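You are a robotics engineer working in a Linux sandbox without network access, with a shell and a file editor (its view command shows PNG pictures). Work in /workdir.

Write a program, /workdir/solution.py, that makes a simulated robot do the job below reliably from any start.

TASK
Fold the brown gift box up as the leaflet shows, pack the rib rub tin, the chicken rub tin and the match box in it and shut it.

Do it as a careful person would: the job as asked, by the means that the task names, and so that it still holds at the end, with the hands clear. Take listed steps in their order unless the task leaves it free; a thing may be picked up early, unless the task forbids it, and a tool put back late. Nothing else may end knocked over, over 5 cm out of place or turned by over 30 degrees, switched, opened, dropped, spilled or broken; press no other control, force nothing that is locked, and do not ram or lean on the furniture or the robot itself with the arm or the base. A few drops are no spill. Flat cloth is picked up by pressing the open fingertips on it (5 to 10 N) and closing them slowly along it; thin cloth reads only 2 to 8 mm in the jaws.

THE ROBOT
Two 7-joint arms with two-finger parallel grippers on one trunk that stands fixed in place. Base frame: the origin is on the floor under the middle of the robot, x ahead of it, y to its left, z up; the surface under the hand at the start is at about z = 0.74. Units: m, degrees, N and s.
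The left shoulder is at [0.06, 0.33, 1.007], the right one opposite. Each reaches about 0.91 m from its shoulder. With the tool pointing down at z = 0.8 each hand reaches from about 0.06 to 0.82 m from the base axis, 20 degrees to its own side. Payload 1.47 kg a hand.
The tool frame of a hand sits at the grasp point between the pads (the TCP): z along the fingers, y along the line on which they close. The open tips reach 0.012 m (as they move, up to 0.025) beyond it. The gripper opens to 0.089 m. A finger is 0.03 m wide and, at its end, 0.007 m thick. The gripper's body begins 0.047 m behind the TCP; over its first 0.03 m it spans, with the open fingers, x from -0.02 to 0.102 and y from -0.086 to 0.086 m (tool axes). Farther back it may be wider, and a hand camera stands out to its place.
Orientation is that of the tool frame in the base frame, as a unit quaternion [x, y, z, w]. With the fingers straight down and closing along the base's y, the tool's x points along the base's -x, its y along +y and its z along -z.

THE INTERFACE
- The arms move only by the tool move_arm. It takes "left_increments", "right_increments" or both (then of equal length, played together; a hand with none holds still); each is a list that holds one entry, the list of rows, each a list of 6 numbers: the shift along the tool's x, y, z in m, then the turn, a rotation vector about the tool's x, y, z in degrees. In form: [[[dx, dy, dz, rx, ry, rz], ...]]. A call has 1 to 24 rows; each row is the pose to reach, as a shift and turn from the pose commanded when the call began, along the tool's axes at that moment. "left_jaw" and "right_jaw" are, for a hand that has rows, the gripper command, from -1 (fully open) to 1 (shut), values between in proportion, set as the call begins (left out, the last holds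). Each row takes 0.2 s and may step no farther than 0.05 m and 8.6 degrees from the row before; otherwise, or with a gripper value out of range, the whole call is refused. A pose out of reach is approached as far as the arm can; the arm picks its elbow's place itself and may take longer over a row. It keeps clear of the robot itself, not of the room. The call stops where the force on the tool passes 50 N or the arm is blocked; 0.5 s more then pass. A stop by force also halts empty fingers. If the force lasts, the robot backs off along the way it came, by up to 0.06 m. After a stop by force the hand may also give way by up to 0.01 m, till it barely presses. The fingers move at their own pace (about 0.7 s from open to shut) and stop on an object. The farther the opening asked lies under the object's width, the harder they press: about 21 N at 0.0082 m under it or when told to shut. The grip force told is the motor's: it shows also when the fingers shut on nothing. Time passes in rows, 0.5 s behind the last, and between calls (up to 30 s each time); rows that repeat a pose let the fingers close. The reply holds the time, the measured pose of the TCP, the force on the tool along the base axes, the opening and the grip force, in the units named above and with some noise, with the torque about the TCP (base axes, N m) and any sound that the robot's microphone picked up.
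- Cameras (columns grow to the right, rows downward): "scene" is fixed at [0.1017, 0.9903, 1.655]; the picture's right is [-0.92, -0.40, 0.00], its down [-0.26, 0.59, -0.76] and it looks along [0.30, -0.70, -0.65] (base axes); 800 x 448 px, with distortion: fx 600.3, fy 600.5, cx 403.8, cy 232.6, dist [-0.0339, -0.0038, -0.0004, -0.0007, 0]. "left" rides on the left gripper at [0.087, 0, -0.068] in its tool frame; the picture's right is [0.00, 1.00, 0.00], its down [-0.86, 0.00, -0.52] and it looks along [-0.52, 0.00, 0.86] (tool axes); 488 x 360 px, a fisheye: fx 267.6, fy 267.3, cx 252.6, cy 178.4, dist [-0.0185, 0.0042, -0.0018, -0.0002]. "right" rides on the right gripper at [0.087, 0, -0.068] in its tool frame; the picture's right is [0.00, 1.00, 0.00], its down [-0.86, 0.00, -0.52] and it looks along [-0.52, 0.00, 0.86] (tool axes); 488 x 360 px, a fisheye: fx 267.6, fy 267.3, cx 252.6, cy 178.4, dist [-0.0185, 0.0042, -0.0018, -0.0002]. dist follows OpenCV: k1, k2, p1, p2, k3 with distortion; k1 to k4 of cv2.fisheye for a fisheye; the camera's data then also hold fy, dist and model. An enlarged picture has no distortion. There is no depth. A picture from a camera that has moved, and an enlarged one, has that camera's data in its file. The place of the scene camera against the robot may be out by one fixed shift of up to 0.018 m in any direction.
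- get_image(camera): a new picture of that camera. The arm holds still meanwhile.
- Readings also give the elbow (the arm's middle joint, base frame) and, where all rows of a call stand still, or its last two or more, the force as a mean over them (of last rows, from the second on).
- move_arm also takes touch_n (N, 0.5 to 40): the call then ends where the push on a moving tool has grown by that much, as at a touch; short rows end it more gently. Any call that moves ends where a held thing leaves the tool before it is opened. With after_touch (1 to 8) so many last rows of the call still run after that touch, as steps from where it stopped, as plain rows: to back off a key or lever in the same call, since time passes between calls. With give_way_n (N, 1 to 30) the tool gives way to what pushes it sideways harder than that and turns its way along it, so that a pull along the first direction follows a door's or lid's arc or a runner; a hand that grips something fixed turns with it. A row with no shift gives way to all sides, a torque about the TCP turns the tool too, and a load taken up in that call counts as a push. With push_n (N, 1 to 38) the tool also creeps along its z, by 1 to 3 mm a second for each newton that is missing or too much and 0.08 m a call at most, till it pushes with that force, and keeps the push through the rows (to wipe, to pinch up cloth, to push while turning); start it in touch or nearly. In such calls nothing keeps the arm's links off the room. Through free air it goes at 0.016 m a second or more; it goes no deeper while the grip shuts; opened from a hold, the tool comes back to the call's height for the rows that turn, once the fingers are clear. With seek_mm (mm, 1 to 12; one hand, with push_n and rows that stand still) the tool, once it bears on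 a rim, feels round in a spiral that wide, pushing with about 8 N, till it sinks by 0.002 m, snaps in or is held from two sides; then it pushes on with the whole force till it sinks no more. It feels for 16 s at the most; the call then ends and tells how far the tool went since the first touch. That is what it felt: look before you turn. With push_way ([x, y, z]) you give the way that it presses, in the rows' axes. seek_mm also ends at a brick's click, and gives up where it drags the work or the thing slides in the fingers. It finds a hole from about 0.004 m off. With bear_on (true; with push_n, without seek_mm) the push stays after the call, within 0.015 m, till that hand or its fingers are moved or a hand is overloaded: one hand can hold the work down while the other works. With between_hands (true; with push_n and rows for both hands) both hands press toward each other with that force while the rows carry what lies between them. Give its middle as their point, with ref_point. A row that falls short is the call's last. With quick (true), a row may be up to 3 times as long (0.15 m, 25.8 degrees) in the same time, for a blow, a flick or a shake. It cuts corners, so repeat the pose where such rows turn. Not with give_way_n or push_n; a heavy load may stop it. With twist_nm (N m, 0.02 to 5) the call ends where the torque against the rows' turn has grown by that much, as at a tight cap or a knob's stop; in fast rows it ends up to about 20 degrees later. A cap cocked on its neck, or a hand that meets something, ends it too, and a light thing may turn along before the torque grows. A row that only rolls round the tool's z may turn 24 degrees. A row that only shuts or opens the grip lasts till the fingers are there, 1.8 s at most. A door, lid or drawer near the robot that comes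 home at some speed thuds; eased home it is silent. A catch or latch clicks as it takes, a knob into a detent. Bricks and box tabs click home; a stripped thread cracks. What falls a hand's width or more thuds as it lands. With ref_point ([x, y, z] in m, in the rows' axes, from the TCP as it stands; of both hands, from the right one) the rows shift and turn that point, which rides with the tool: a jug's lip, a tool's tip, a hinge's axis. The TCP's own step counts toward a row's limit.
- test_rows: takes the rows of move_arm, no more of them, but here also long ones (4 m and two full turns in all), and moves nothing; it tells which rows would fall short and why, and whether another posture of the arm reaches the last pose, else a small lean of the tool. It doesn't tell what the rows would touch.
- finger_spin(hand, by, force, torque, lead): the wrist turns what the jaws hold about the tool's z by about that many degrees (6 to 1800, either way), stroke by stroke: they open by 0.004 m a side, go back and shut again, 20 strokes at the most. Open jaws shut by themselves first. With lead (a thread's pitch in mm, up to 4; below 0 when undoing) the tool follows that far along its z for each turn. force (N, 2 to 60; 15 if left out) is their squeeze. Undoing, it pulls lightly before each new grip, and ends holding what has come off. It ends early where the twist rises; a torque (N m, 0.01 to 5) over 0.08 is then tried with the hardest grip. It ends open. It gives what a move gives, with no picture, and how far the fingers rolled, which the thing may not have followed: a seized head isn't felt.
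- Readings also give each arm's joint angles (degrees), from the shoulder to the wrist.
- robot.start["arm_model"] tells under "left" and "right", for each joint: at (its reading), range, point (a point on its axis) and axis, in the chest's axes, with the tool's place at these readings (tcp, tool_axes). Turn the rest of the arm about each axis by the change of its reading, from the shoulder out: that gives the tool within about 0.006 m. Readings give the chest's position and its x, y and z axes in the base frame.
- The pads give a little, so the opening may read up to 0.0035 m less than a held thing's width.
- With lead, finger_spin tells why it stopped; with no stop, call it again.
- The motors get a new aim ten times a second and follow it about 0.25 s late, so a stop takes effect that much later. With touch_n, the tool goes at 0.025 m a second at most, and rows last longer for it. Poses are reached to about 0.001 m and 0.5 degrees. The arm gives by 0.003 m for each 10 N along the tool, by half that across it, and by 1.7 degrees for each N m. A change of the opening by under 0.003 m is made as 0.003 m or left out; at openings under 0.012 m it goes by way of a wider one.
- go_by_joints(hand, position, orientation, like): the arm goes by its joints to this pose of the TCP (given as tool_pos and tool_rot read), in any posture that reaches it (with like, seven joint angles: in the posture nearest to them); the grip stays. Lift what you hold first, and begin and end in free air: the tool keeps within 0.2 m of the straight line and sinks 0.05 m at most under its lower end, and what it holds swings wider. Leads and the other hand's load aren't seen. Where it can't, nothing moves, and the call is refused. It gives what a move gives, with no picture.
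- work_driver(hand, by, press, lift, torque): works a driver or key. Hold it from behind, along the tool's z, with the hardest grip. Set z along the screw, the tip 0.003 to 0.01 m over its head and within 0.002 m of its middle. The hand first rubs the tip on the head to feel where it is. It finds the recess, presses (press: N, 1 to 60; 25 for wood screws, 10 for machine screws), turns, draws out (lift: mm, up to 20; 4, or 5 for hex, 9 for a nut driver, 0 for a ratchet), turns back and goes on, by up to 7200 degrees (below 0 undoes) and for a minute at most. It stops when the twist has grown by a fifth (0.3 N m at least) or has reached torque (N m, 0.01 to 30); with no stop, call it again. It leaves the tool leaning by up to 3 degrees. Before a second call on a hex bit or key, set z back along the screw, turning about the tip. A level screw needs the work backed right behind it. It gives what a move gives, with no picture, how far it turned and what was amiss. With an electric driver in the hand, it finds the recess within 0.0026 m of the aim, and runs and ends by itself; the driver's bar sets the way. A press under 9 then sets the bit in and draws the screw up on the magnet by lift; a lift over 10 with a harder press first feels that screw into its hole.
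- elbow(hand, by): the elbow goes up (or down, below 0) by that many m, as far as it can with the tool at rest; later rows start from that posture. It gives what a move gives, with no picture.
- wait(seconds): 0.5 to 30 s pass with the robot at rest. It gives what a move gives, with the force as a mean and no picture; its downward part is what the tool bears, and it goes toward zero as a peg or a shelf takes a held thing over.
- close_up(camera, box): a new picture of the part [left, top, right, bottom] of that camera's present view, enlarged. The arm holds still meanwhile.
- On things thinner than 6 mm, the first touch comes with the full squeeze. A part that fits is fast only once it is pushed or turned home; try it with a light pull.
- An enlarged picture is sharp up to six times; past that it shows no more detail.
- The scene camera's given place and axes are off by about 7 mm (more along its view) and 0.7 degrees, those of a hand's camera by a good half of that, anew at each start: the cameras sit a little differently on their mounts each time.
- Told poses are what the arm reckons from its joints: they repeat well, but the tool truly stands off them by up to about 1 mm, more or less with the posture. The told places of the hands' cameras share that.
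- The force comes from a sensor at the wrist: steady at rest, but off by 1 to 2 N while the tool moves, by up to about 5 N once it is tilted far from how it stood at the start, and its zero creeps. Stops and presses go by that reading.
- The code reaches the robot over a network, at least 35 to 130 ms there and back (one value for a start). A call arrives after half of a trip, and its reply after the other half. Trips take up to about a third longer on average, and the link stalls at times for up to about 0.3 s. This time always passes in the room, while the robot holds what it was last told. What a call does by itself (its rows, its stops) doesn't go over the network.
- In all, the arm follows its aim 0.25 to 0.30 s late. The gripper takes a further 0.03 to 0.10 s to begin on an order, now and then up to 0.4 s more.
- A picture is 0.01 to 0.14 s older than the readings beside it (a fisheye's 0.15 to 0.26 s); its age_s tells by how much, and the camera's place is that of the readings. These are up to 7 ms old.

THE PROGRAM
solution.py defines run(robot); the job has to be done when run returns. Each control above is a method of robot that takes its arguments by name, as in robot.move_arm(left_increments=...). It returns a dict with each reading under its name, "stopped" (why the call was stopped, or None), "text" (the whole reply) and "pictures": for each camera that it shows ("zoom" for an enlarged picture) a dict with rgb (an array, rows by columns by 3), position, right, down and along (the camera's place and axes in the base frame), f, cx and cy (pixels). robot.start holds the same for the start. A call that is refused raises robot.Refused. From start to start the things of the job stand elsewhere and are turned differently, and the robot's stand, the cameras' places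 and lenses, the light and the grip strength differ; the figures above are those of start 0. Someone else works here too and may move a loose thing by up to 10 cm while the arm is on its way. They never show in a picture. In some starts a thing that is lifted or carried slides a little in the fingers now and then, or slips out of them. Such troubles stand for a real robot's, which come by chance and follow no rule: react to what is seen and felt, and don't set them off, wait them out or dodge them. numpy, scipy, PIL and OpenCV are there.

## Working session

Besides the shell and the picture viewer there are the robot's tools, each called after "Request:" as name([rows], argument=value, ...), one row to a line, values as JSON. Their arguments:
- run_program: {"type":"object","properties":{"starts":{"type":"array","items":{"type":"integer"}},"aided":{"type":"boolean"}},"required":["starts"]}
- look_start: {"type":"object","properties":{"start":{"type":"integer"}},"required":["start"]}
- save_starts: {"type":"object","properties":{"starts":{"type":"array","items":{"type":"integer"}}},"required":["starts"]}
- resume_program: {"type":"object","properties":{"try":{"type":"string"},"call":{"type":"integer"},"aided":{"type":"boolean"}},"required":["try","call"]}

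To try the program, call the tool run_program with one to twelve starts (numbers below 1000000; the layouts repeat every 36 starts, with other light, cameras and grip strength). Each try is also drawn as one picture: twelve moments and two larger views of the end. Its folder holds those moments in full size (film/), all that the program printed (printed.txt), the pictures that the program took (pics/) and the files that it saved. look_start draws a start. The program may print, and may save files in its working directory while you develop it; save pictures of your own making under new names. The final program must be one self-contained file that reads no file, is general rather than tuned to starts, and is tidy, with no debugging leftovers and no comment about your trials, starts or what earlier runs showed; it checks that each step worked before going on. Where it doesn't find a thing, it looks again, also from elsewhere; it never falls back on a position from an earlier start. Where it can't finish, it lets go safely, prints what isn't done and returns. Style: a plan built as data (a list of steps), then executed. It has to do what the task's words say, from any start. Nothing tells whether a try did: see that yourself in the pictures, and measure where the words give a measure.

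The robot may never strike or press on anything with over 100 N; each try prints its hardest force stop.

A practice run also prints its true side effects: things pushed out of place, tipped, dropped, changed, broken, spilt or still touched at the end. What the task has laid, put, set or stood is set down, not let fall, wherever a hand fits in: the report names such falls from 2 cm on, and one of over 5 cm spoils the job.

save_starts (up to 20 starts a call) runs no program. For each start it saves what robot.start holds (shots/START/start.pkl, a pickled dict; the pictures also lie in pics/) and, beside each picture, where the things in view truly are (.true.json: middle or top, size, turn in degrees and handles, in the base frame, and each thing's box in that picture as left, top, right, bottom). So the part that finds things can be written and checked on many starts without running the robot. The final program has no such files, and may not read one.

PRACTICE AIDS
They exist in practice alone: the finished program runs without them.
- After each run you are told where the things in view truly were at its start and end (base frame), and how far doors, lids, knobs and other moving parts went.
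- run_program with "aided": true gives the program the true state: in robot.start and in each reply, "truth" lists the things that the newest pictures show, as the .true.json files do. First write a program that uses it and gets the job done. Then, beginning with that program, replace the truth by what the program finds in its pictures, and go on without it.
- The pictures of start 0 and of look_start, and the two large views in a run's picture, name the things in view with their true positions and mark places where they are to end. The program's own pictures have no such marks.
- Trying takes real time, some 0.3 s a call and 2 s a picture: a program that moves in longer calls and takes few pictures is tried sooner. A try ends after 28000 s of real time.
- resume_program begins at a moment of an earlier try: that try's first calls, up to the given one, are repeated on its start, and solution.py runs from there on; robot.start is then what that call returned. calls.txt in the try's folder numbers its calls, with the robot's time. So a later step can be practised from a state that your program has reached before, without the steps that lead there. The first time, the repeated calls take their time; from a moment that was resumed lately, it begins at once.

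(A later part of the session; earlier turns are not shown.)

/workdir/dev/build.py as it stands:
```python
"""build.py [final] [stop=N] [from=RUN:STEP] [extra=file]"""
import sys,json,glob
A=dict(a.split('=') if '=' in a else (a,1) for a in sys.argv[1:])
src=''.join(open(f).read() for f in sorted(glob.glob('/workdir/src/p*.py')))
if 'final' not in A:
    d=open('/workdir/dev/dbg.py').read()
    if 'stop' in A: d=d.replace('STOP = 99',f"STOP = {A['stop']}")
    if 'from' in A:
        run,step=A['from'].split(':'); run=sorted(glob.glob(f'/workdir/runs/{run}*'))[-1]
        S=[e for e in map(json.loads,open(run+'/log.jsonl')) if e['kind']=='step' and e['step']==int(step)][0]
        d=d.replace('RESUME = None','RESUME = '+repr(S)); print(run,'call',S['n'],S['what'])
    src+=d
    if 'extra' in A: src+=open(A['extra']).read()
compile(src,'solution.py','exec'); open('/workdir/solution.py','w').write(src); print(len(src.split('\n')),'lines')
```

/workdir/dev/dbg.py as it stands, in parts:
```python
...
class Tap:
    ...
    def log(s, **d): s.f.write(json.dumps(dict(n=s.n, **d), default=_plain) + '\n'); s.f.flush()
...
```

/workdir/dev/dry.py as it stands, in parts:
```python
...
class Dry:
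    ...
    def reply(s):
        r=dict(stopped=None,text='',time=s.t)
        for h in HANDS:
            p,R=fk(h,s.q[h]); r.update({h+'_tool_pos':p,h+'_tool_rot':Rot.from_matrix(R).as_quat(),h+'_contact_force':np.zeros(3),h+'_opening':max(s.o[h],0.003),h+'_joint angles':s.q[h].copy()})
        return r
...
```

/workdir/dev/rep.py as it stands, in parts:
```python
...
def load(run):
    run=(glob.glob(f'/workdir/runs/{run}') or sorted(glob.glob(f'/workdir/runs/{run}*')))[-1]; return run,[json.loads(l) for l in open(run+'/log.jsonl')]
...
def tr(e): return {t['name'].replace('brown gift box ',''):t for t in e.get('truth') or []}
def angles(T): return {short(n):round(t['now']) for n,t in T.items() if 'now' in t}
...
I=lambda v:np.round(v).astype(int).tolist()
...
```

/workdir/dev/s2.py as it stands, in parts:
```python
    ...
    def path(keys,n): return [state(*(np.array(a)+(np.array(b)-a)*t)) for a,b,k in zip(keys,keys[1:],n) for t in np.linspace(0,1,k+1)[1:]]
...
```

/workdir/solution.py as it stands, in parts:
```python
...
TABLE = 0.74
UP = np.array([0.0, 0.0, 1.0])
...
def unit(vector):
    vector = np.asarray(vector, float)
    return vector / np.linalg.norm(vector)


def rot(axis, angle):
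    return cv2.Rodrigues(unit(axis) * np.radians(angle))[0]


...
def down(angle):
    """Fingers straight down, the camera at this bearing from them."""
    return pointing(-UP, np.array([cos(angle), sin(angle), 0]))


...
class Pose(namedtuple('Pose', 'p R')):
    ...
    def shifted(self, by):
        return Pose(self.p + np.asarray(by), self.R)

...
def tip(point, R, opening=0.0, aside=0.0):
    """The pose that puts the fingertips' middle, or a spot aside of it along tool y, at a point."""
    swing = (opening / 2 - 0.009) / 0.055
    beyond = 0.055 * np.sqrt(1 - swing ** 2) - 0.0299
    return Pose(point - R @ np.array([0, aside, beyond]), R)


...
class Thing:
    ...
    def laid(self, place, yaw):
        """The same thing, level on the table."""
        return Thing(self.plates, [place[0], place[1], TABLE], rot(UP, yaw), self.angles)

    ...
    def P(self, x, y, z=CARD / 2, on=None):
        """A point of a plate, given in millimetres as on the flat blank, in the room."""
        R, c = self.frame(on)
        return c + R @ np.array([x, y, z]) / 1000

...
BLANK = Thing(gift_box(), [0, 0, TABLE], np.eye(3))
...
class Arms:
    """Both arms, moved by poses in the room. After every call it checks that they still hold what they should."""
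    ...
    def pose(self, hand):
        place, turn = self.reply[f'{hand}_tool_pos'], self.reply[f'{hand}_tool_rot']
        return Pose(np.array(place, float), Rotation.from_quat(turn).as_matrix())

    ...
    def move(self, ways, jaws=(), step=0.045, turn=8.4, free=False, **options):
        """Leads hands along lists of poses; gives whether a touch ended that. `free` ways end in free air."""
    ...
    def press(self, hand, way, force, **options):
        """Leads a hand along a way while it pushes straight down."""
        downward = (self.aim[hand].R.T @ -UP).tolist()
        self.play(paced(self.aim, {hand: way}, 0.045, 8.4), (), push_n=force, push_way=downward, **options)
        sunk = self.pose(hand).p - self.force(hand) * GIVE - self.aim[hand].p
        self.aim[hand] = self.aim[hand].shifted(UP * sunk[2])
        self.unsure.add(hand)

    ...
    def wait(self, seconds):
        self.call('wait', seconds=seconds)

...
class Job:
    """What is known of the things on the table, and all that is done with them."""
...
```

```bash
cd /workdir; python3 dev/rep.py 045_start54 12 13 -v | cut -c1-190;  python3 dev/rep.py 045_start54 16 17 -v | cut -c1-230; python3 - <<'E'
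import json
L=[json.loads(l) for l in open('/workdir/runs/045_start54/log.jsonl')]
for e in L:
    if e['kind']=='look' and e['n']>350: print(e['n'],{k:round(v) for k,v in e['box']['a'].items() if k in('front','back','lid','flap')})
    if e['kind']=='call' and e['r'].get('stopped') and e['n']>350: print(e['n'],e['r']['stopped'])
E
```

```text
/workdir/runs/045_start54
## 12 pack the chicken rub tin t=516 n=287
  #287 look 453/0 at [498, -3] -90 err [0, 0] -0.1  | lbe=90 lwt=86 liw=93 low=90 lfe=90 bw=89 rbe=90 riw=92 rwt=87 row=90 fw=89 rfe=90
  #288 522s pull_nearer:1183 r e=[0, 0, 0] 0.2 F=[0, -1, 0] o=0.0  | [498, -3, 741] -90.0 
  #290 crt [38, 0] at [796, -338] err [-2, -1] 0
  #291 525s pull_nearer:1186 r e=[1, 0, 1] 0.2 F=[0, -1, 0] o=0.0  | [498, -3, 741] -90.0 
  #292 527s pull_nearer:1187 r e=[1, 0, -5] 0.3 F=[0, -1, 4] o=0.0  | [498, -3, 741] -90.0 
  #293 531s pull_nearer:1188 r e=[2, 0, 2] 0.4 F=[1, 0, 6] o=0.0  | [498, -3, 741] -90.0 
  #294 533s pull_nearer:1189 r e=[0, 1, -2] 0.2 F=[-1, -1, 0] o=0.0  | [498, -3, 741] -90.0 
  #296 crt [37, 0] at [679, -336] err [-2, -1] 0
  #297 538s reach_for:1202 r e=[0, 0, 0] 0.2 F=[0, 0, 0] o=0.0  | [498, -3, 741] -90.0 
  #299 crt [42, 0] at [681, -337] err [0, -2] 0
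  #300 540s take:1216 r e=[1, 0, 1] 0.2 F=[0, 0, 0] o=80.0  | [498, -3, 741] -90.0 
  #301 542s take:1217 r e=[0, -1, 0] 0.3 F=[0, 0, 0] o=80.0  | [498, -3, 741] -90.0 
  #302 544s take:1218 r e=[0, 0, 0] 0.2 F=[0, 0, 0] o=54.0  | [498, -3, 741] -90.0 
  #303 548s put_in:1291 r e=[0, 0, 0] 0.4 F=[0, 0, -1] o=54.0  | [492, 4, 741] -93.0 
  #306 look 240/0 at [490, 5] -93 err [-2, 1] 0.2 li+3 | 
  #306 in hand 32/0 moved [-1, 0, 0] err [-1, 0, 1] tilt 0
  #307 552s put_in:1299 r e=[0, 0, -1] 0.2 F=[0, 0, -1] o=54.0  | [492, 4, 741] -93.0 
  #308 557s set_down:1226 r e=[0, 0, 12] 0.2 F=[0, 0, -1] o=54.0 q=[8, 33, 34, 112, -30, 41, -117] row 17 (right hand): the force on the tool changed by as mu | [492, 4, 741] -93.0 
  #309 558s set_down:1229 r e=[0, 0, 0] 0.0 F=[0, 0, 0] o=60.0  | [492, 4, 741] -93.0 
  #310 559s set_down:1230 r e=[0, 0, 0] 0.6 F=[0, 0, 0] o=60.0  | [492, 4, 741] -93.0 
  #311 560s pack:1323 r e=[-1, 0, 1] 0.6 F=[0, 0, 0] o=60.0  | [492, 4, 741] -93.0 
  #312 566s stand_by:790 r e=[0, 0, 0] 0.2 F=[0, 0, 0] o=60.0  | [492, 4, 741] -93.0 
  #315 look 447/0 at [491, 3] -93 err [-1, -1] 0.0  | 
  #315 crt packed [1, 4] true [-5, 4, 10, 0]
## 13 crease the tuck flap t=567 n=315
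/workdir/runs/045_start54
## 16 tuck the flap in t=628 n=352
  #353 629s draw_back:855 r e=[0, 0, 0] 0.2 F=[1, -1, 1] o=30.7  | [499, 4, 741] -93.0 tf=54 rlw=85 rwt=87 riw=92 row=90 rbe=90 rfe=90 llw=86 bw=90 fw=90
  #354 631s draw_back:857 r e=[0, -1, 0] 0.3 F=[1, -1, 1] o=30.7  | [499, 4, 741] -93.0 lwt=86 low=90
  #355 634s stand_by:790 r e=[0, 0, 0] 0.3 F=[0, 0, 0] o=30.7  | [499, 4, 741] -93.0 lfe=90 liw=93
  #358 look 558/0 at [498, 3] -93 err [-1, -1] -0.4 fl-6 | lbe=90
  #359 638s tuck:1368 r e=[0, 0, -1] 0.3 F=[1, 0, 0] o=30.7  | [499, 4, 741] -93.0 
  #360 640s tuck:1369 r e=[0, 0, 0] 0.3 F=[1, 0, 0] o=0.0  | [499, 4, 741] -93.0 
  #361 642s tuck:1370 l e=[1, -1, 0] 0.2 F=[0, 0, 1] o=85.2  | [499, 4, 741] -93.0 
  #362 643s tuck:1371 l e=[0, 0, 0] 0.2 F=[-1, 1, 1] o=85.2  | [499, 4, 741] -93.0 
  #363 647s tuck:1373 l e=[-2, 0, 0] 0.5 F=[-4, 1, 4] o=86.4  | [501, 3, 741] -94.0 l=54 tf=110 rlw=88
  #364 651s tuck:1376 l e=[3, -1, 7] 1.5 F=[0, 1, 11] o=86.8 q=[37, 17, 0, 118, -1, 44, 125]  | [488, 4, 741] -93.0 l=70 tf=106 llw=89
  #365 652s tuck:1377 l e=[0, 0, -17] 0.1 F=[-1, 0, 1] o=84.8 q=[36, 11, 1, 112, 0, 57, 124] r e=[-5, 141, -60] 0.3 F=[2, 1, 1] o=0.0 q=[19, 58, -10, 67, 61, 87, -20] row 3 (left hand): the held thing left the tool; the comman | [
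  #366 654s tuck:1377 l e=[0, 0, 0] 0.1 F=[-1, 0, 0] o=84.4 r e=[-1, 0, 0] 0.2 F=[2, 0, 1] o=0.0  | [489, 4, 741] -94.0 
  #367 655s stand_by:790 l e=[0, 0, 0] 0.3 F=[-1, 1, 0] o=84.4  | [489, 4, 741] -94.0 
  #368 659s stand_by:790 r e=[0, 0, 0] 0.1 F=[0, 0, 0] o=0.0  | [489, 4, 741] -94.0 
  #371 look 425/0 x9 at [488, 3] -94 err [-1, -1] -0.0 fl-4 | 
  #371 look 423/0 x9 at [489, 3] -94 err [0, -1] -0.1 fl-4 | 
  #372 665s tuck:1368 r e=[0, 0, 0] 0.4 F=[2, 1, 1] o=0.0  | [489, 4, 741] -94.0 
  #373 666s tuck:1369 r e=[0, 1, 0] 0.2 F=[2, 0, 0] o=0.0  | [489, 4, 741] -94.0 
  #374 668s tuck:1370 l e=[0, 1, 0] 0.1 F=[-1, 1, 1] o=84.4  | [489, 4, 741] -94.0 
  #375 669s tuck:1371 l e=[0, 0, 0] 0.2 F=[-1, 1, 1] o=84.4  | [489, 4, 741] -94.0 
  #376 673s tuck:1373 l e=[-1, 1, 0] 0.2 F=[-4, 1, 3] o=85.2  | [492, 3, 741] -94.0 l=60 tf=106
  #377 676s tuck:1376 l e=[4, 0, 7] 1.7 F=[1, 2, 10] o=86.8 q=[33, 16, 5, 120, -3, 43, 126]  | [480, 5, 741] -93.0 l=70
  #378 678s tuck:1377 l e=[0, 0, -15] 0.1 F=[-1, 1, 1] o=84.0 q=[33, 9, 5, 114, -1, 57, 125] r e=[-4, 140, -60] 0.2 F=[2, 1, 1] o=0.0 q=[20, 55, -11, 72, 62, 86, -21] row 3 (left hand): the held thing left the tool; the comman | [
  #379 680s tuck:1377 l e=[0, 0, 0] 0.1 F=[0, 1, 1] o=84.0 r e=[1, 1, 0] 0.1 F=[2, 1, 0] o=0.0  | [477, 5, 741] -93.0 
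  #380 682s stand_by:790 l e=[0, 2, 0] 0.3 F=[-1, 1, 1] o=84.0  | [477, 5, 741] -93.0 
  #381 685s stand_by:790 r e=[1, 0, 0] 0.2 F=[0, 0, 0] o=0.0  | [477, 5, 741] -93.0 
  #384 look 588/0 x9 at [477, 5] -94 err [0, 0] -0.2 fl-6 | 
## 17 press the lid shut t=686 n=384
352 {'front': 89, 'back': 93, 'lid': 0, 'flap': 51}
358 {'front': 92, 'back': 90, 'lid': 4, 'flap': 48}
358 {'front': 92, 'back': 90, 'lid': 4, 'flap': 48}
365 stopped in row 3 (left hand): the held thing left the tool; the commanded pose is now the measured one
371 {'front': 90, 'back': 92, 'lid': 38, 'flap': 59}
371 {'front': 89, 'back': 93, 'lid': 38, 'flap': 60}
371 {'front': 89, 'back': 93, 'lid': 38, 'flap': 60}
371 {'front': 89, 'back': 93, 'lid': 38, 'flap': 60}
378 stopped in row 3 (left hand): the held thing left the tool; the commanded pose is now the measured one
384 {'front': 89, 'back': 92, 'lid': 69, 'flap': 98}
384 {'front': 89, 'back': 91, 'lid': 69, 'flap': 98}
392 {'front': 91, 'back': 92, 'lid': 91, 'flap': 105}
```

```bash
cd /workdir; cat > /tmp/tk.py <<'E'
import sys; sys.path.insert(0,'/workdir/dev')
from rep import *
for run in sys.argv[1:]:
    _,L=load(run); print(run)
    for e in L:
        if e['kind']=='call' and e['at'] and (e['at'][0].startswith(('tuck','press_lid')) or (len(e['at'])>1 and e['at'][-1].startswith('tuck') and e['call']=='go_by_joints')):
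            T=tr(e); A=angles(T); r=e['r']
            if e['call']=='move_arm' or e['at'][0].startswith('stand'): print('  ',e['n'],e['at'][0],{k:A.get(k) for k in ('l','tf','fw','bw')},I(np.array(T.get('brown gift box',{'centre':[0]*3})['centre'])*1000),I(r['left_contact_force']),I(r['right_contact_force']),round(r['left_opening']*1000,1),(r['stopped'] or '')[:50])
E
python3 /tmp/tk.py 045_start54 045_start51 045_start46 045_start68 | cut -c1-170; ls runs/045_start54/pics | tail -12
```

```text
045_start54
   360 tuck:1369 {'l': 2, 'tf': None, 'fw': None, 'bw': 90} [499, 4, 741] [0, 0, 1] [1, 0, 0] 85.2 
   362 tuck:1371 {'l': 2, 'tf': 54, 'fw': None, 'bw': 90} [499, 4, 741] [-1, 1, 1] [2, 1, 0] 85.2 
   363 tuck:1373 {'l': 54, 'tf': 110, 'fw': 90, 'bw': 91} [501, 3, 741] [-4, 1, 4] [3, 0, 1] 86.4 
   364 tuck:1376 {'l': 70, 'tf': 106, 'fw': 90, 'bw': 91} [488, 4, 741] [0, 1, 11] [2, 1, 1] 86.8 
   365 tuck:1377 {'l': 39, 'tf': 65, 'fw': 89, 'bw': 91} [489, 4, 741] [-1, 0, 1] [2, 1, 1] 84.8 stopped in row 3 (left hand): the held thing left 
   366 tuck:1377 {'l': 39, 'tf': 63, 'fw': 89, 'bw': None} [489, 4, 741] [-1, 0, 0] [2, 0, 1] 84.4 
   367 stand_by:790 {'l': 39, 'tf': 63, 'fw': 89, 'bw': 91} [489, 4, 741] [-1, 1, 0] [2, 0, 0] 84.4 
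   368 stand_by:790 {'l': 39, 'tf': 63, 'fw': None, 'bw': None} [489, 4, 741] [-1, 0, 1] [0, 0, 0] 84.4 
   373 tuck:1369 {'l': 39, 'tf': None, 'fw': None, 'bw': 91} [489, 4, 741] [-1, 1, 1] [2, 0, 0] 84.4 
   375 tuck:1371 {'l': 39, 'tf': 63, 'fw': None, 'bw': 91} [489, 4, 741] [-1, 1, 1] [2, 0, 0] 84.4 
   376 tuck:1373 {'l': 60, 'tf': 106, 'fw': 89, 'bw': 91} [492, 3, 741] [-4, 1, 3] [3, 0, 0] 85.2 
   377 tuck:1376 {'l': 70, 'tf': 106, 'fw': 89, 'bw': 91} [480, 5, 741] [1, 2, 10] [2, 0, 0] 86.8 
   378 tuck:1377 {'l': 69, 'tf': 104, 'fw': 89, 'bw': 91} [477, 5, 741] [-1, 1, 1] [2, 1, 1] 84.0 stopped in row 3 (left hand): the held thing left 
   379 tuck:1377 {'l': 69, 'tf': 104, 'fw': 89, 'bw': 91} [477, 5, 741] [0, 1, 1] [2, 1, 0] 84.0 
   380 stand_by:790 {'l': 69, 'tf': 104, 'fw': 89, 'bw': 91} [477, 5, 741] [-1, 1, 1] [2, 1, 0] 84.0 
   381 stand_by:790 {'l': None, 'tf': None, 'fw': None, 'bw': None} [477, 5, 741] [0, 0, 1] [0, 0, 0] 84.0 
   386 press_lid:1391 {'l': 69, 'tf': 104, 'fw': 89, 'bw': None} [477, 5, 741] [0, 1, 1] [0, 0, 0] 0.0 
   387 press_lid:1392 {'l': 90, 'tf': 90, 'fw': 89, 'bw': None} [477, 5, 741] [0, 0, 2] [0, 0, 0] 0.0 
045_start51
   312 tuck:1369 {'l': 2, 'tf': None, 'fw': None, 'bw': 91} [512, 0, 741] [1, 0, 0] [1, 0, -1] 84.9 
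   314 tuck:1371 {'l': 2, 'tf': 48, 'fw': None, 'bw': 91} [512, 0, 741] [0, 0, 0] [0, 0, 0] 84.9 
   315 tuck:1373 {'l': 56, 'tf': 107, 'fw': 90, 'bw': 91} [515, 0, 741] [-4, 0, 3] [2, 0, 0] 86.1 
   316 tuck:1376 {'l': 72, 'tf': 103, 'fw': 90, 'bw': 91} [503, 1, 741] [2, 1, 8] [0, 0, 0] 87.3 
   317 tuck:1377 {'l': 72, 'tf': 103, 'fw': 90, 'bw': 91} [500, 2, 741] [0, 1, 0] [0, 0, -1] 84.0 stopped in row 3 (left hand): the held thing left 
   318 tuck:1377 {'l': 72, 'tf': 103, 'fw': 90, 'bw': 91} [500, 2, 741] [0, 0, 0] [0, 0, 0] 84.0 
   319 stand_by:790 {'l': 72, 'tf': 103, 'fw': 90, 'bw': 91} [500, 2, 741] [1, 0, 0] [0, 0, 0] 84.0 
   320 stand_by:790 {'l': None, 'tf': None, 'fw': None, 'bw': None} [500, 2, 741] [1, 0, 0] [0, 0, 0] 84.0 
   325 press_lid:1391 {'l': 72, 'tf': 103, 'fw': 90, 'bw': None} [500, 2, 741] [0, 0, 0] [0, 0, 0] 0.0 
   326 press_lid:1392 {'l': 90, 'tf': 89, 'fw': 89, 'bw': None} [500, 2, 741] [0, 0, 2] [0, 0, 0] 0.0 
045_start46
   327 tuck:1369 {'l': 2, 'tf': None, 'fw': None, 'bw': 91} [515, -1, 741] [0, 0, 0] [0, 0, 0] 84.7 
   329 tuck:1371 {'l': 2, 'tf': 50, 'fw': None, 'bw': 91} [515, -1, 741] [0, 0, 0] [0, 0, 0] 84.7 
   330 tuck:1373 {'l': 56, 'tf': 107, 'fw': 90, 'bw': 91} [518, -2, 741] [-4, 1, 4] [2, 0, 1] 85.9 
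   331 tuck:1376 {'l': 69, 'tf': 104, 'fw': 90, 'bw': 91} [506, -2, 741] [1, 1, 11] [-1, 0, 1] 87.8 
   332 tuck:1377 {'l': 68, 'tf': 104, 'fw': 89, 'bw': 91} [502, -1, 741] [0, 0, 0] [-1, 0, 1] 84.7 stopped in row 3 (left hand): the held thing left 
   333 tuck:1377 {'l': 68, 'tf': 104, 'fw': 89, 'bw': 91} [502, -1, 741] [0, 0, 0] [-1, 0, 0] 84.7 
   334 stand_by:790 {'l': 68, 'tf': 104, 'fw': 89, 'bw': 91} [502, -1, 741] [0, 0, 0] [-1, 0, 1] 84.7 
   335 stand_by:790 {'l': None, 'tf': None, 'fw': None, 'bw': None} [502, -1, 741] [0, 0, 0] [-1, 0, 0] 84.7 
   340 press_lid:1391 {'l': 68, 'tf': 104, 'fw': 89, 'bw': None} [502, -1, 741] [0, 0, 0] [0, 0, 0] 0.0 
   341 press_lid:1392 {'l': 90, 'tf': 90, 'fw': 89, 'bw': None} [502, -1, 741] [-1, 0, 2] [0, 0, 0] 0.0 
045_start68
   361 tuck:1369 {'l': 2, 'tf': None, 'fw': None, 'bw': 91} [513, 1, 741] [-1, 0, 0] [1, 0, -1] 85.2 
   363 tuck:1371 {'l': 2, 'tf': 51, 'fw': None, 'bw': 91} [513, 1, 741] [-1, 0, -1] [1, -1, -1] 85.2 
   364 tuck:1373 {'l': 57, 'tf': 106, 'fw': 90, 'bw': 91} [517, 0, 741] [-4, 1, 2] [3, -1, -1] 86.0 
   365 tuck:1376 {'l': 74, 'tf': 102, 'fw': 89, 'bw': 91} [504, 1, 741] [1, 2, 8] [1, -1, -1] 87.2 
   366 tuck:1377 {'l': 74, 'tf': 102, 'fw': 89, 'bw': 91} [502, 2, 741] [-1, 0, -1] [1, -1, -1] 85.2 stopped in row 3 (left hand): the held thing left 
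   367 tuck:1377 {'l': 74, 'tf': 102, 'fw': 89, 'bw': 91} [502, 2, 741] [-1, 0, 0] [1, -1, -1] 85.2 
   368 stand_by:790 {'l': 74, 'tf': 102, 'fw': 89, 'bw': 91} [502, 2, 741] [-1, 0, -1] [1, -1, -1] 85.2 
   369 stand_by:790 {'l': None, 'tf': None, 'fw': None, 'bw': None} [502, 2, 741] [-1, 0, 0] [1, 0, 0] 85.2 
   374 press_lid:1391 {'l': 74, 'tf': 102, 'fw': 89, 'bw': None} [502, 2, 741] [-1, 0, 0] [0, 0, 0] 0.0 
   375 press_lid:1392 {'l': 90, 'tf': 90, 'fw': 89, 'bw': None} [502, 2, 741] [-1, 0, 1] [1, 0, 0] 0.0 
418_left.json
418_left.png
419_right.json
419_right.png
432_left.json
432_left.png
433_right.json
433_right.png
440_left.json
440_left.png
441_right.json
441_right.png
```

```bash
cd /workdir; cat > /tmp/x1.py <<'E'

def run(robot):
    arms = Arms(robot); job = Job(robot); job.arms = arms
    def box():
        arms.wait(0.5); t = robot.get_image(camera='scene')['truth']; t = [u for u in t if u['name'] == 'brown gift box'][0]
        return np.array([*t['centre'][:2], TABLE]), t['yaw']
    hand = 'left'
    for force, lean in ((6, 20), (14, 20), (14, 12), (14, 28), (3, 0)):
        for d in ((0.025, -0.075), (-0.025, 0.075), (0.08, 0), (-0.08, 0)):
            c, yaw = box(); d = np.array([*d, 0]); B = BLANK.laid(c, yaw); spot = B.P(0, 30, 0) - d / 4
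            R = rot(np.cross(UP, d), lean if d[0] > 0 else min(lean, 8)) @ down(90)
            first = tip(spot + UP * (np.abs(R[2]) @ (0.015, 0.006, 0)), R)
            try:
                arms.move({hand: [first.shifted(UP * 0.03)]}, {hand: 0}, free=True)
                arms.move({hand: [first.shifted(UP * 0.007)]}, step=0.02)
                arms.press(hand, [arms.aim[hand]] * 8, force); z = arms.pose(hand).p[2] - first.p[2]
                arms.move({hand: [arms.aim[hand].shifted(d)]}, step=0.007); F = arms.force(hand); note = ''
            except Failed as e: note = str(e)[:40]; F = arms.force(hand)
            q = np.round(arms.reply['left_joint angles']).astype(int)
            arms.move({hand: [arms.aim[hand].shifted(UP * 0.03)]}, step=0.014, free=True)
            c2, yaw2 = box(); m = c2 - c
            print(force, lean, d[:2], c[:2], 'z %.1f follow %.2f side %.0f turn %.0f' % (z * 1000, m @ d / (d @ d), np.cross(unit(d), m)[2] * 1000, yaw2 - yaw), F.round(), q[[3, 5]], note)
E
python3 dev/build.py final; cat /tmp/x1.py >> solution.py
```

```text
1451 lines
```

Request:
resume_program(try="045_start59", call=152, aided=true)

```text
start 59: the program ran to its end; ended at 483 s after 179 calls; force stops 2, the hardest at 50 N; side effects: none; picture: runs/046_start59/film.png
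truly, at the start (base frame, m): brown gift box middle [0.551, 0.004, 0.741], turned 137.0 degrees; rib rub tin middle [0.335, -0.396, 0.748], turned 179.0 degrees; brown gift box inside top [0.548, 0.001, 0.743], turned 137.0 degrees; chicken rub tin middle [0.619, -0.294, 0.748], turned -10.0 degrees; match box middle [0.414, 0.338, 0.748], turned -72.0 degrees; brown gift box left lid wing middle [0.501, -0.231, 0.741], turned to 0.0 degrees (shut 90.0, open 0.0); brown gift box right wall top middle [0.416, 0.131, 0.741], turned to 0.0 degrees (shut 90.0, open 0.0); brown gift box right outer wall middle [0.445, 0.103, 0.741], turned to 0.0 degrees (shut 90.0, open 0.0); brown gift box right inner wall middle [0.388, 0.157, 0.741], turned to 0.0 degrees (shut 90.0, open 0.0); brown gift box right front ear middle [0.522, 0.171, 0.741], turned to -0.0 degrees (shut 90.0, open 0.0); brown gift box left back ear middle [0.58, -0.163, 0.741], turned to 0.0 degrees (shut 90.0, open 0.0); brown gift box tuck flap middle [0.344, -0.216, 0.741], turned to -0.0 degrees (shut 90.0, open 0.0); brown gift box lid middle [0.411, -0.145, 0.741], turned to 0.0 degrees (shut 90.0, open 0.0); brown gift box right back ear middle [0.383, 0.022, 0.741], turned to 0.0 degrees (shut 90.0, open 0.0); brown gift box front wall middle [0.621, 0.079, 0.741], turned to 0.0 degrees (shut 90.0, open 0.0); brown gift box back wall middle [0.48, -0.071, 0.741], turned to -0.0 degrees (shut 90.0, open 0.0)
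truly, at the end (base frame, m): brown gift box middle [0.342, 0.228, 0.741], turned -89.0 degrees; rib rub tin middle [0.335, -0.396, 0.748], turned 179.0 degrees; brown gift box inside top [0.346, 0.228, 0.743], turned -89.0 degrees; chicken rub tin middle [0.58, -0.437, 0.748], turned -10.0 degrees; match box middle [0.58, 0.515, 0.748], turned -72.0 degrees; brown gift box front wall middle [0.239, 0.226, 0.742], turned to 0.1 degrees (shut 90.0, open 0.0); brown gift box back wall middle [0.445, 0.229, 0.742], turned to 0.0 degrees (shut 90.0, open 0.0); brown gift box left outer wall middle [0.34, 0.373, 0.742], turned to 0.0 degrees (shut 90.0, open 0.0); brown gift box right outer wall middle [0.344, 0.083, 0.742], turned to 0.0 degrees (shut 90.0, open 0.0); brown gift box left front ear middle [0.239, 0.361, 0.742], turned to 0.0 degrees (shut 90.0, open 0.0); brown gift box right front ear middle [0.242, 0.091, 0.742], turned to 0.2 degrees (shut 90.0, open 0.0); brown gift box left back ear middle [0.442, 0.364, 0.742], turned to 0.3 degrees (shut 90.0, open 0.0); brown gift box right back ear middle [0.446, 0.094, 0.742], turned to 0.2 degrees (shut 90.0, open 0.0); brown gift box left wall top middle [0.34, 0.412, 0.742], turned to 0.0 degrees (shut 90.0, open 0.0); brown gift box right wall top middle [0.345, 0.043, 0.742], turned to 0.0 degrees (shut 90.0, open 0.0); brown gift box lid middle [0.547, 0.23, 0.742], turned to -0.0 degrees (shut 90.0, open 0.0)
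truly, parts that move: brown gift box left lid wing turns from 90 (shut) to 0 (open) degrees: 0 at the start, 0 to 0.2 on the way, 0.2 at the end; brown gift box right wall top turns from 90 (shut) to 0 (open) degrees: 0 at the start, 0 to 0.1 on the way, 0 at the end; brown gift box right outer wall turns from 90 (shut) to 0 (open) degrees: 0 at the start, 0 to 0.1 on the way, 0 at the end; brown gift box right inner wall turns from 90 (shut) to 0 (open) degrees: 0 at the start, 0 to 0 on the way, -0 at the end; brown gift box right front ear turns from 90 (shut) to 0 (open) degrees: -0 at the start, -0 to 0.2 on the way, 0.2 at the end; brown gift box left back ear turns from 90 (shut) to 0 (open) degrees: 0 at the start, 0 to 0.3 on the way, 0.3 at the end; brown gift box tuck flap turns from 90 (shut) to 0 (open) degrees: -0 at the start, -0 to -0 on the way, 0 at the end; brown gift box lid turns from 90 (shut) to 0 (open) degrees: 0 at the start, -0.1 to 0 on the way, -0 at the end
6 20 [ 0.025 -0.075] [0.3   0.233] z 1.8 follow 0.51 side 1 turn 1 [-2.  4. 10.] [142  49] 
6 20 [-0.025  0.075] [0.314 0.195] z 2.2 follow 0.51 side -3 turn -1 [ 0. -2.  6.] [170  19] 
6 20 [0.08 0.  ] [0.304 0.234] z 1.4 follow 0.50 side 0 turn 0 [-4. -1.  8.] [135  50] 
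6 20 [-0.08  0.  ] [0.344 0.234] z 2.1 follow 0.40 side 2 turn 0 [ 2. -0.  5.] [175  11] 
14 20 [ 0.025 -0.075] [0.312 0.232] z 1.8 follow 0.49 side 2 turn 1 [-2.  4. 15.] [140  50] 
14 20 [-0.025  0.075] [0.326 0.196] z 2.2 follow 0.48 side -5 turn -1 [ 0. -4. 12.] [167  19] 
14 20 [0.08 0.  ] [0.319 0.234] z 1.0 follow 0.61 side -1 turn 1 [-7. -0. 15.] [131  52] 
14 20 [-0.08  0.  ] [0.368 0.233] z 1.7 follow 0.55 side 3 turn 0 [ 2. -0. 10.] [170  10] 
14 12 [ 0.025 -0.075] [0.324 0.23 ] z 2.0 follow 0.52 side 2 turn 1 [-1.  5. 11.] [144  39] 
14 12 [-0.025  0.075] [0.339 0.192] z 2.1 follow 0.50 side -6 turn 0 [-0. -5. 12.] [165  18] 
14 12 [0.08 0.  ] [0.332 0.231] z 1.6 follow 0.15 side 0 turn 0 [0. 0. 1.] [148  39] the arm was stopped in row 5 (left hand)
14 12 [-0.08  0.  ] [0.344 0.231] z 1.6 follow -0.01 side -0 turn 0 [-4.  1.  9.] [160  12] the arm was stopped in row 4 (left hand)
14 28 [ 0.025 -0.075] [0.345 0.231] z 1.4 follow 0.50 side 2 turn 0 [-2.  4. 12.] [126  66] 
14 28 [-0.025  0.075] [0.359 0.194] z 2.2 follow 0.48 side -5 turn 0 [ 0. -5. 11.] [161  19] 
14 28 [0.08 0.  ] [0.352 0.232] z 0.5 follow 0.65 side -2 turn 0 [-7. -0. 14.] [114  69] 
14 28 [-0.08  0.  ] [0.404 0.23 ] z 1.8 follow 0.54 side 3 turn 0 [ 5.  0. 11.] [164   9] 
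3 0 [ 0.025 -0.075] [0.361 0.227] z 2.8 follow 0.02 side 1 turn 0 [-0.  0. -0.] [146  27] 
3 0 [-0.025  0.075] [0.362 0.226] z 2.7 follow 0.02 side -1 turn 0 [-0. -0.  0.] [160  22] 
3 0 [0.08 0.  ] [0.362 0.228] z 2.9 follow 0.10 side 1 turn 0 [-1. -1.  2.] [142  28] 
3 0 [-0.08  0.  ] [0.37  0.229] z 2.7 follow 0.35 side 1 turn 0 [ 1. -1.  4.] [164  22]
```

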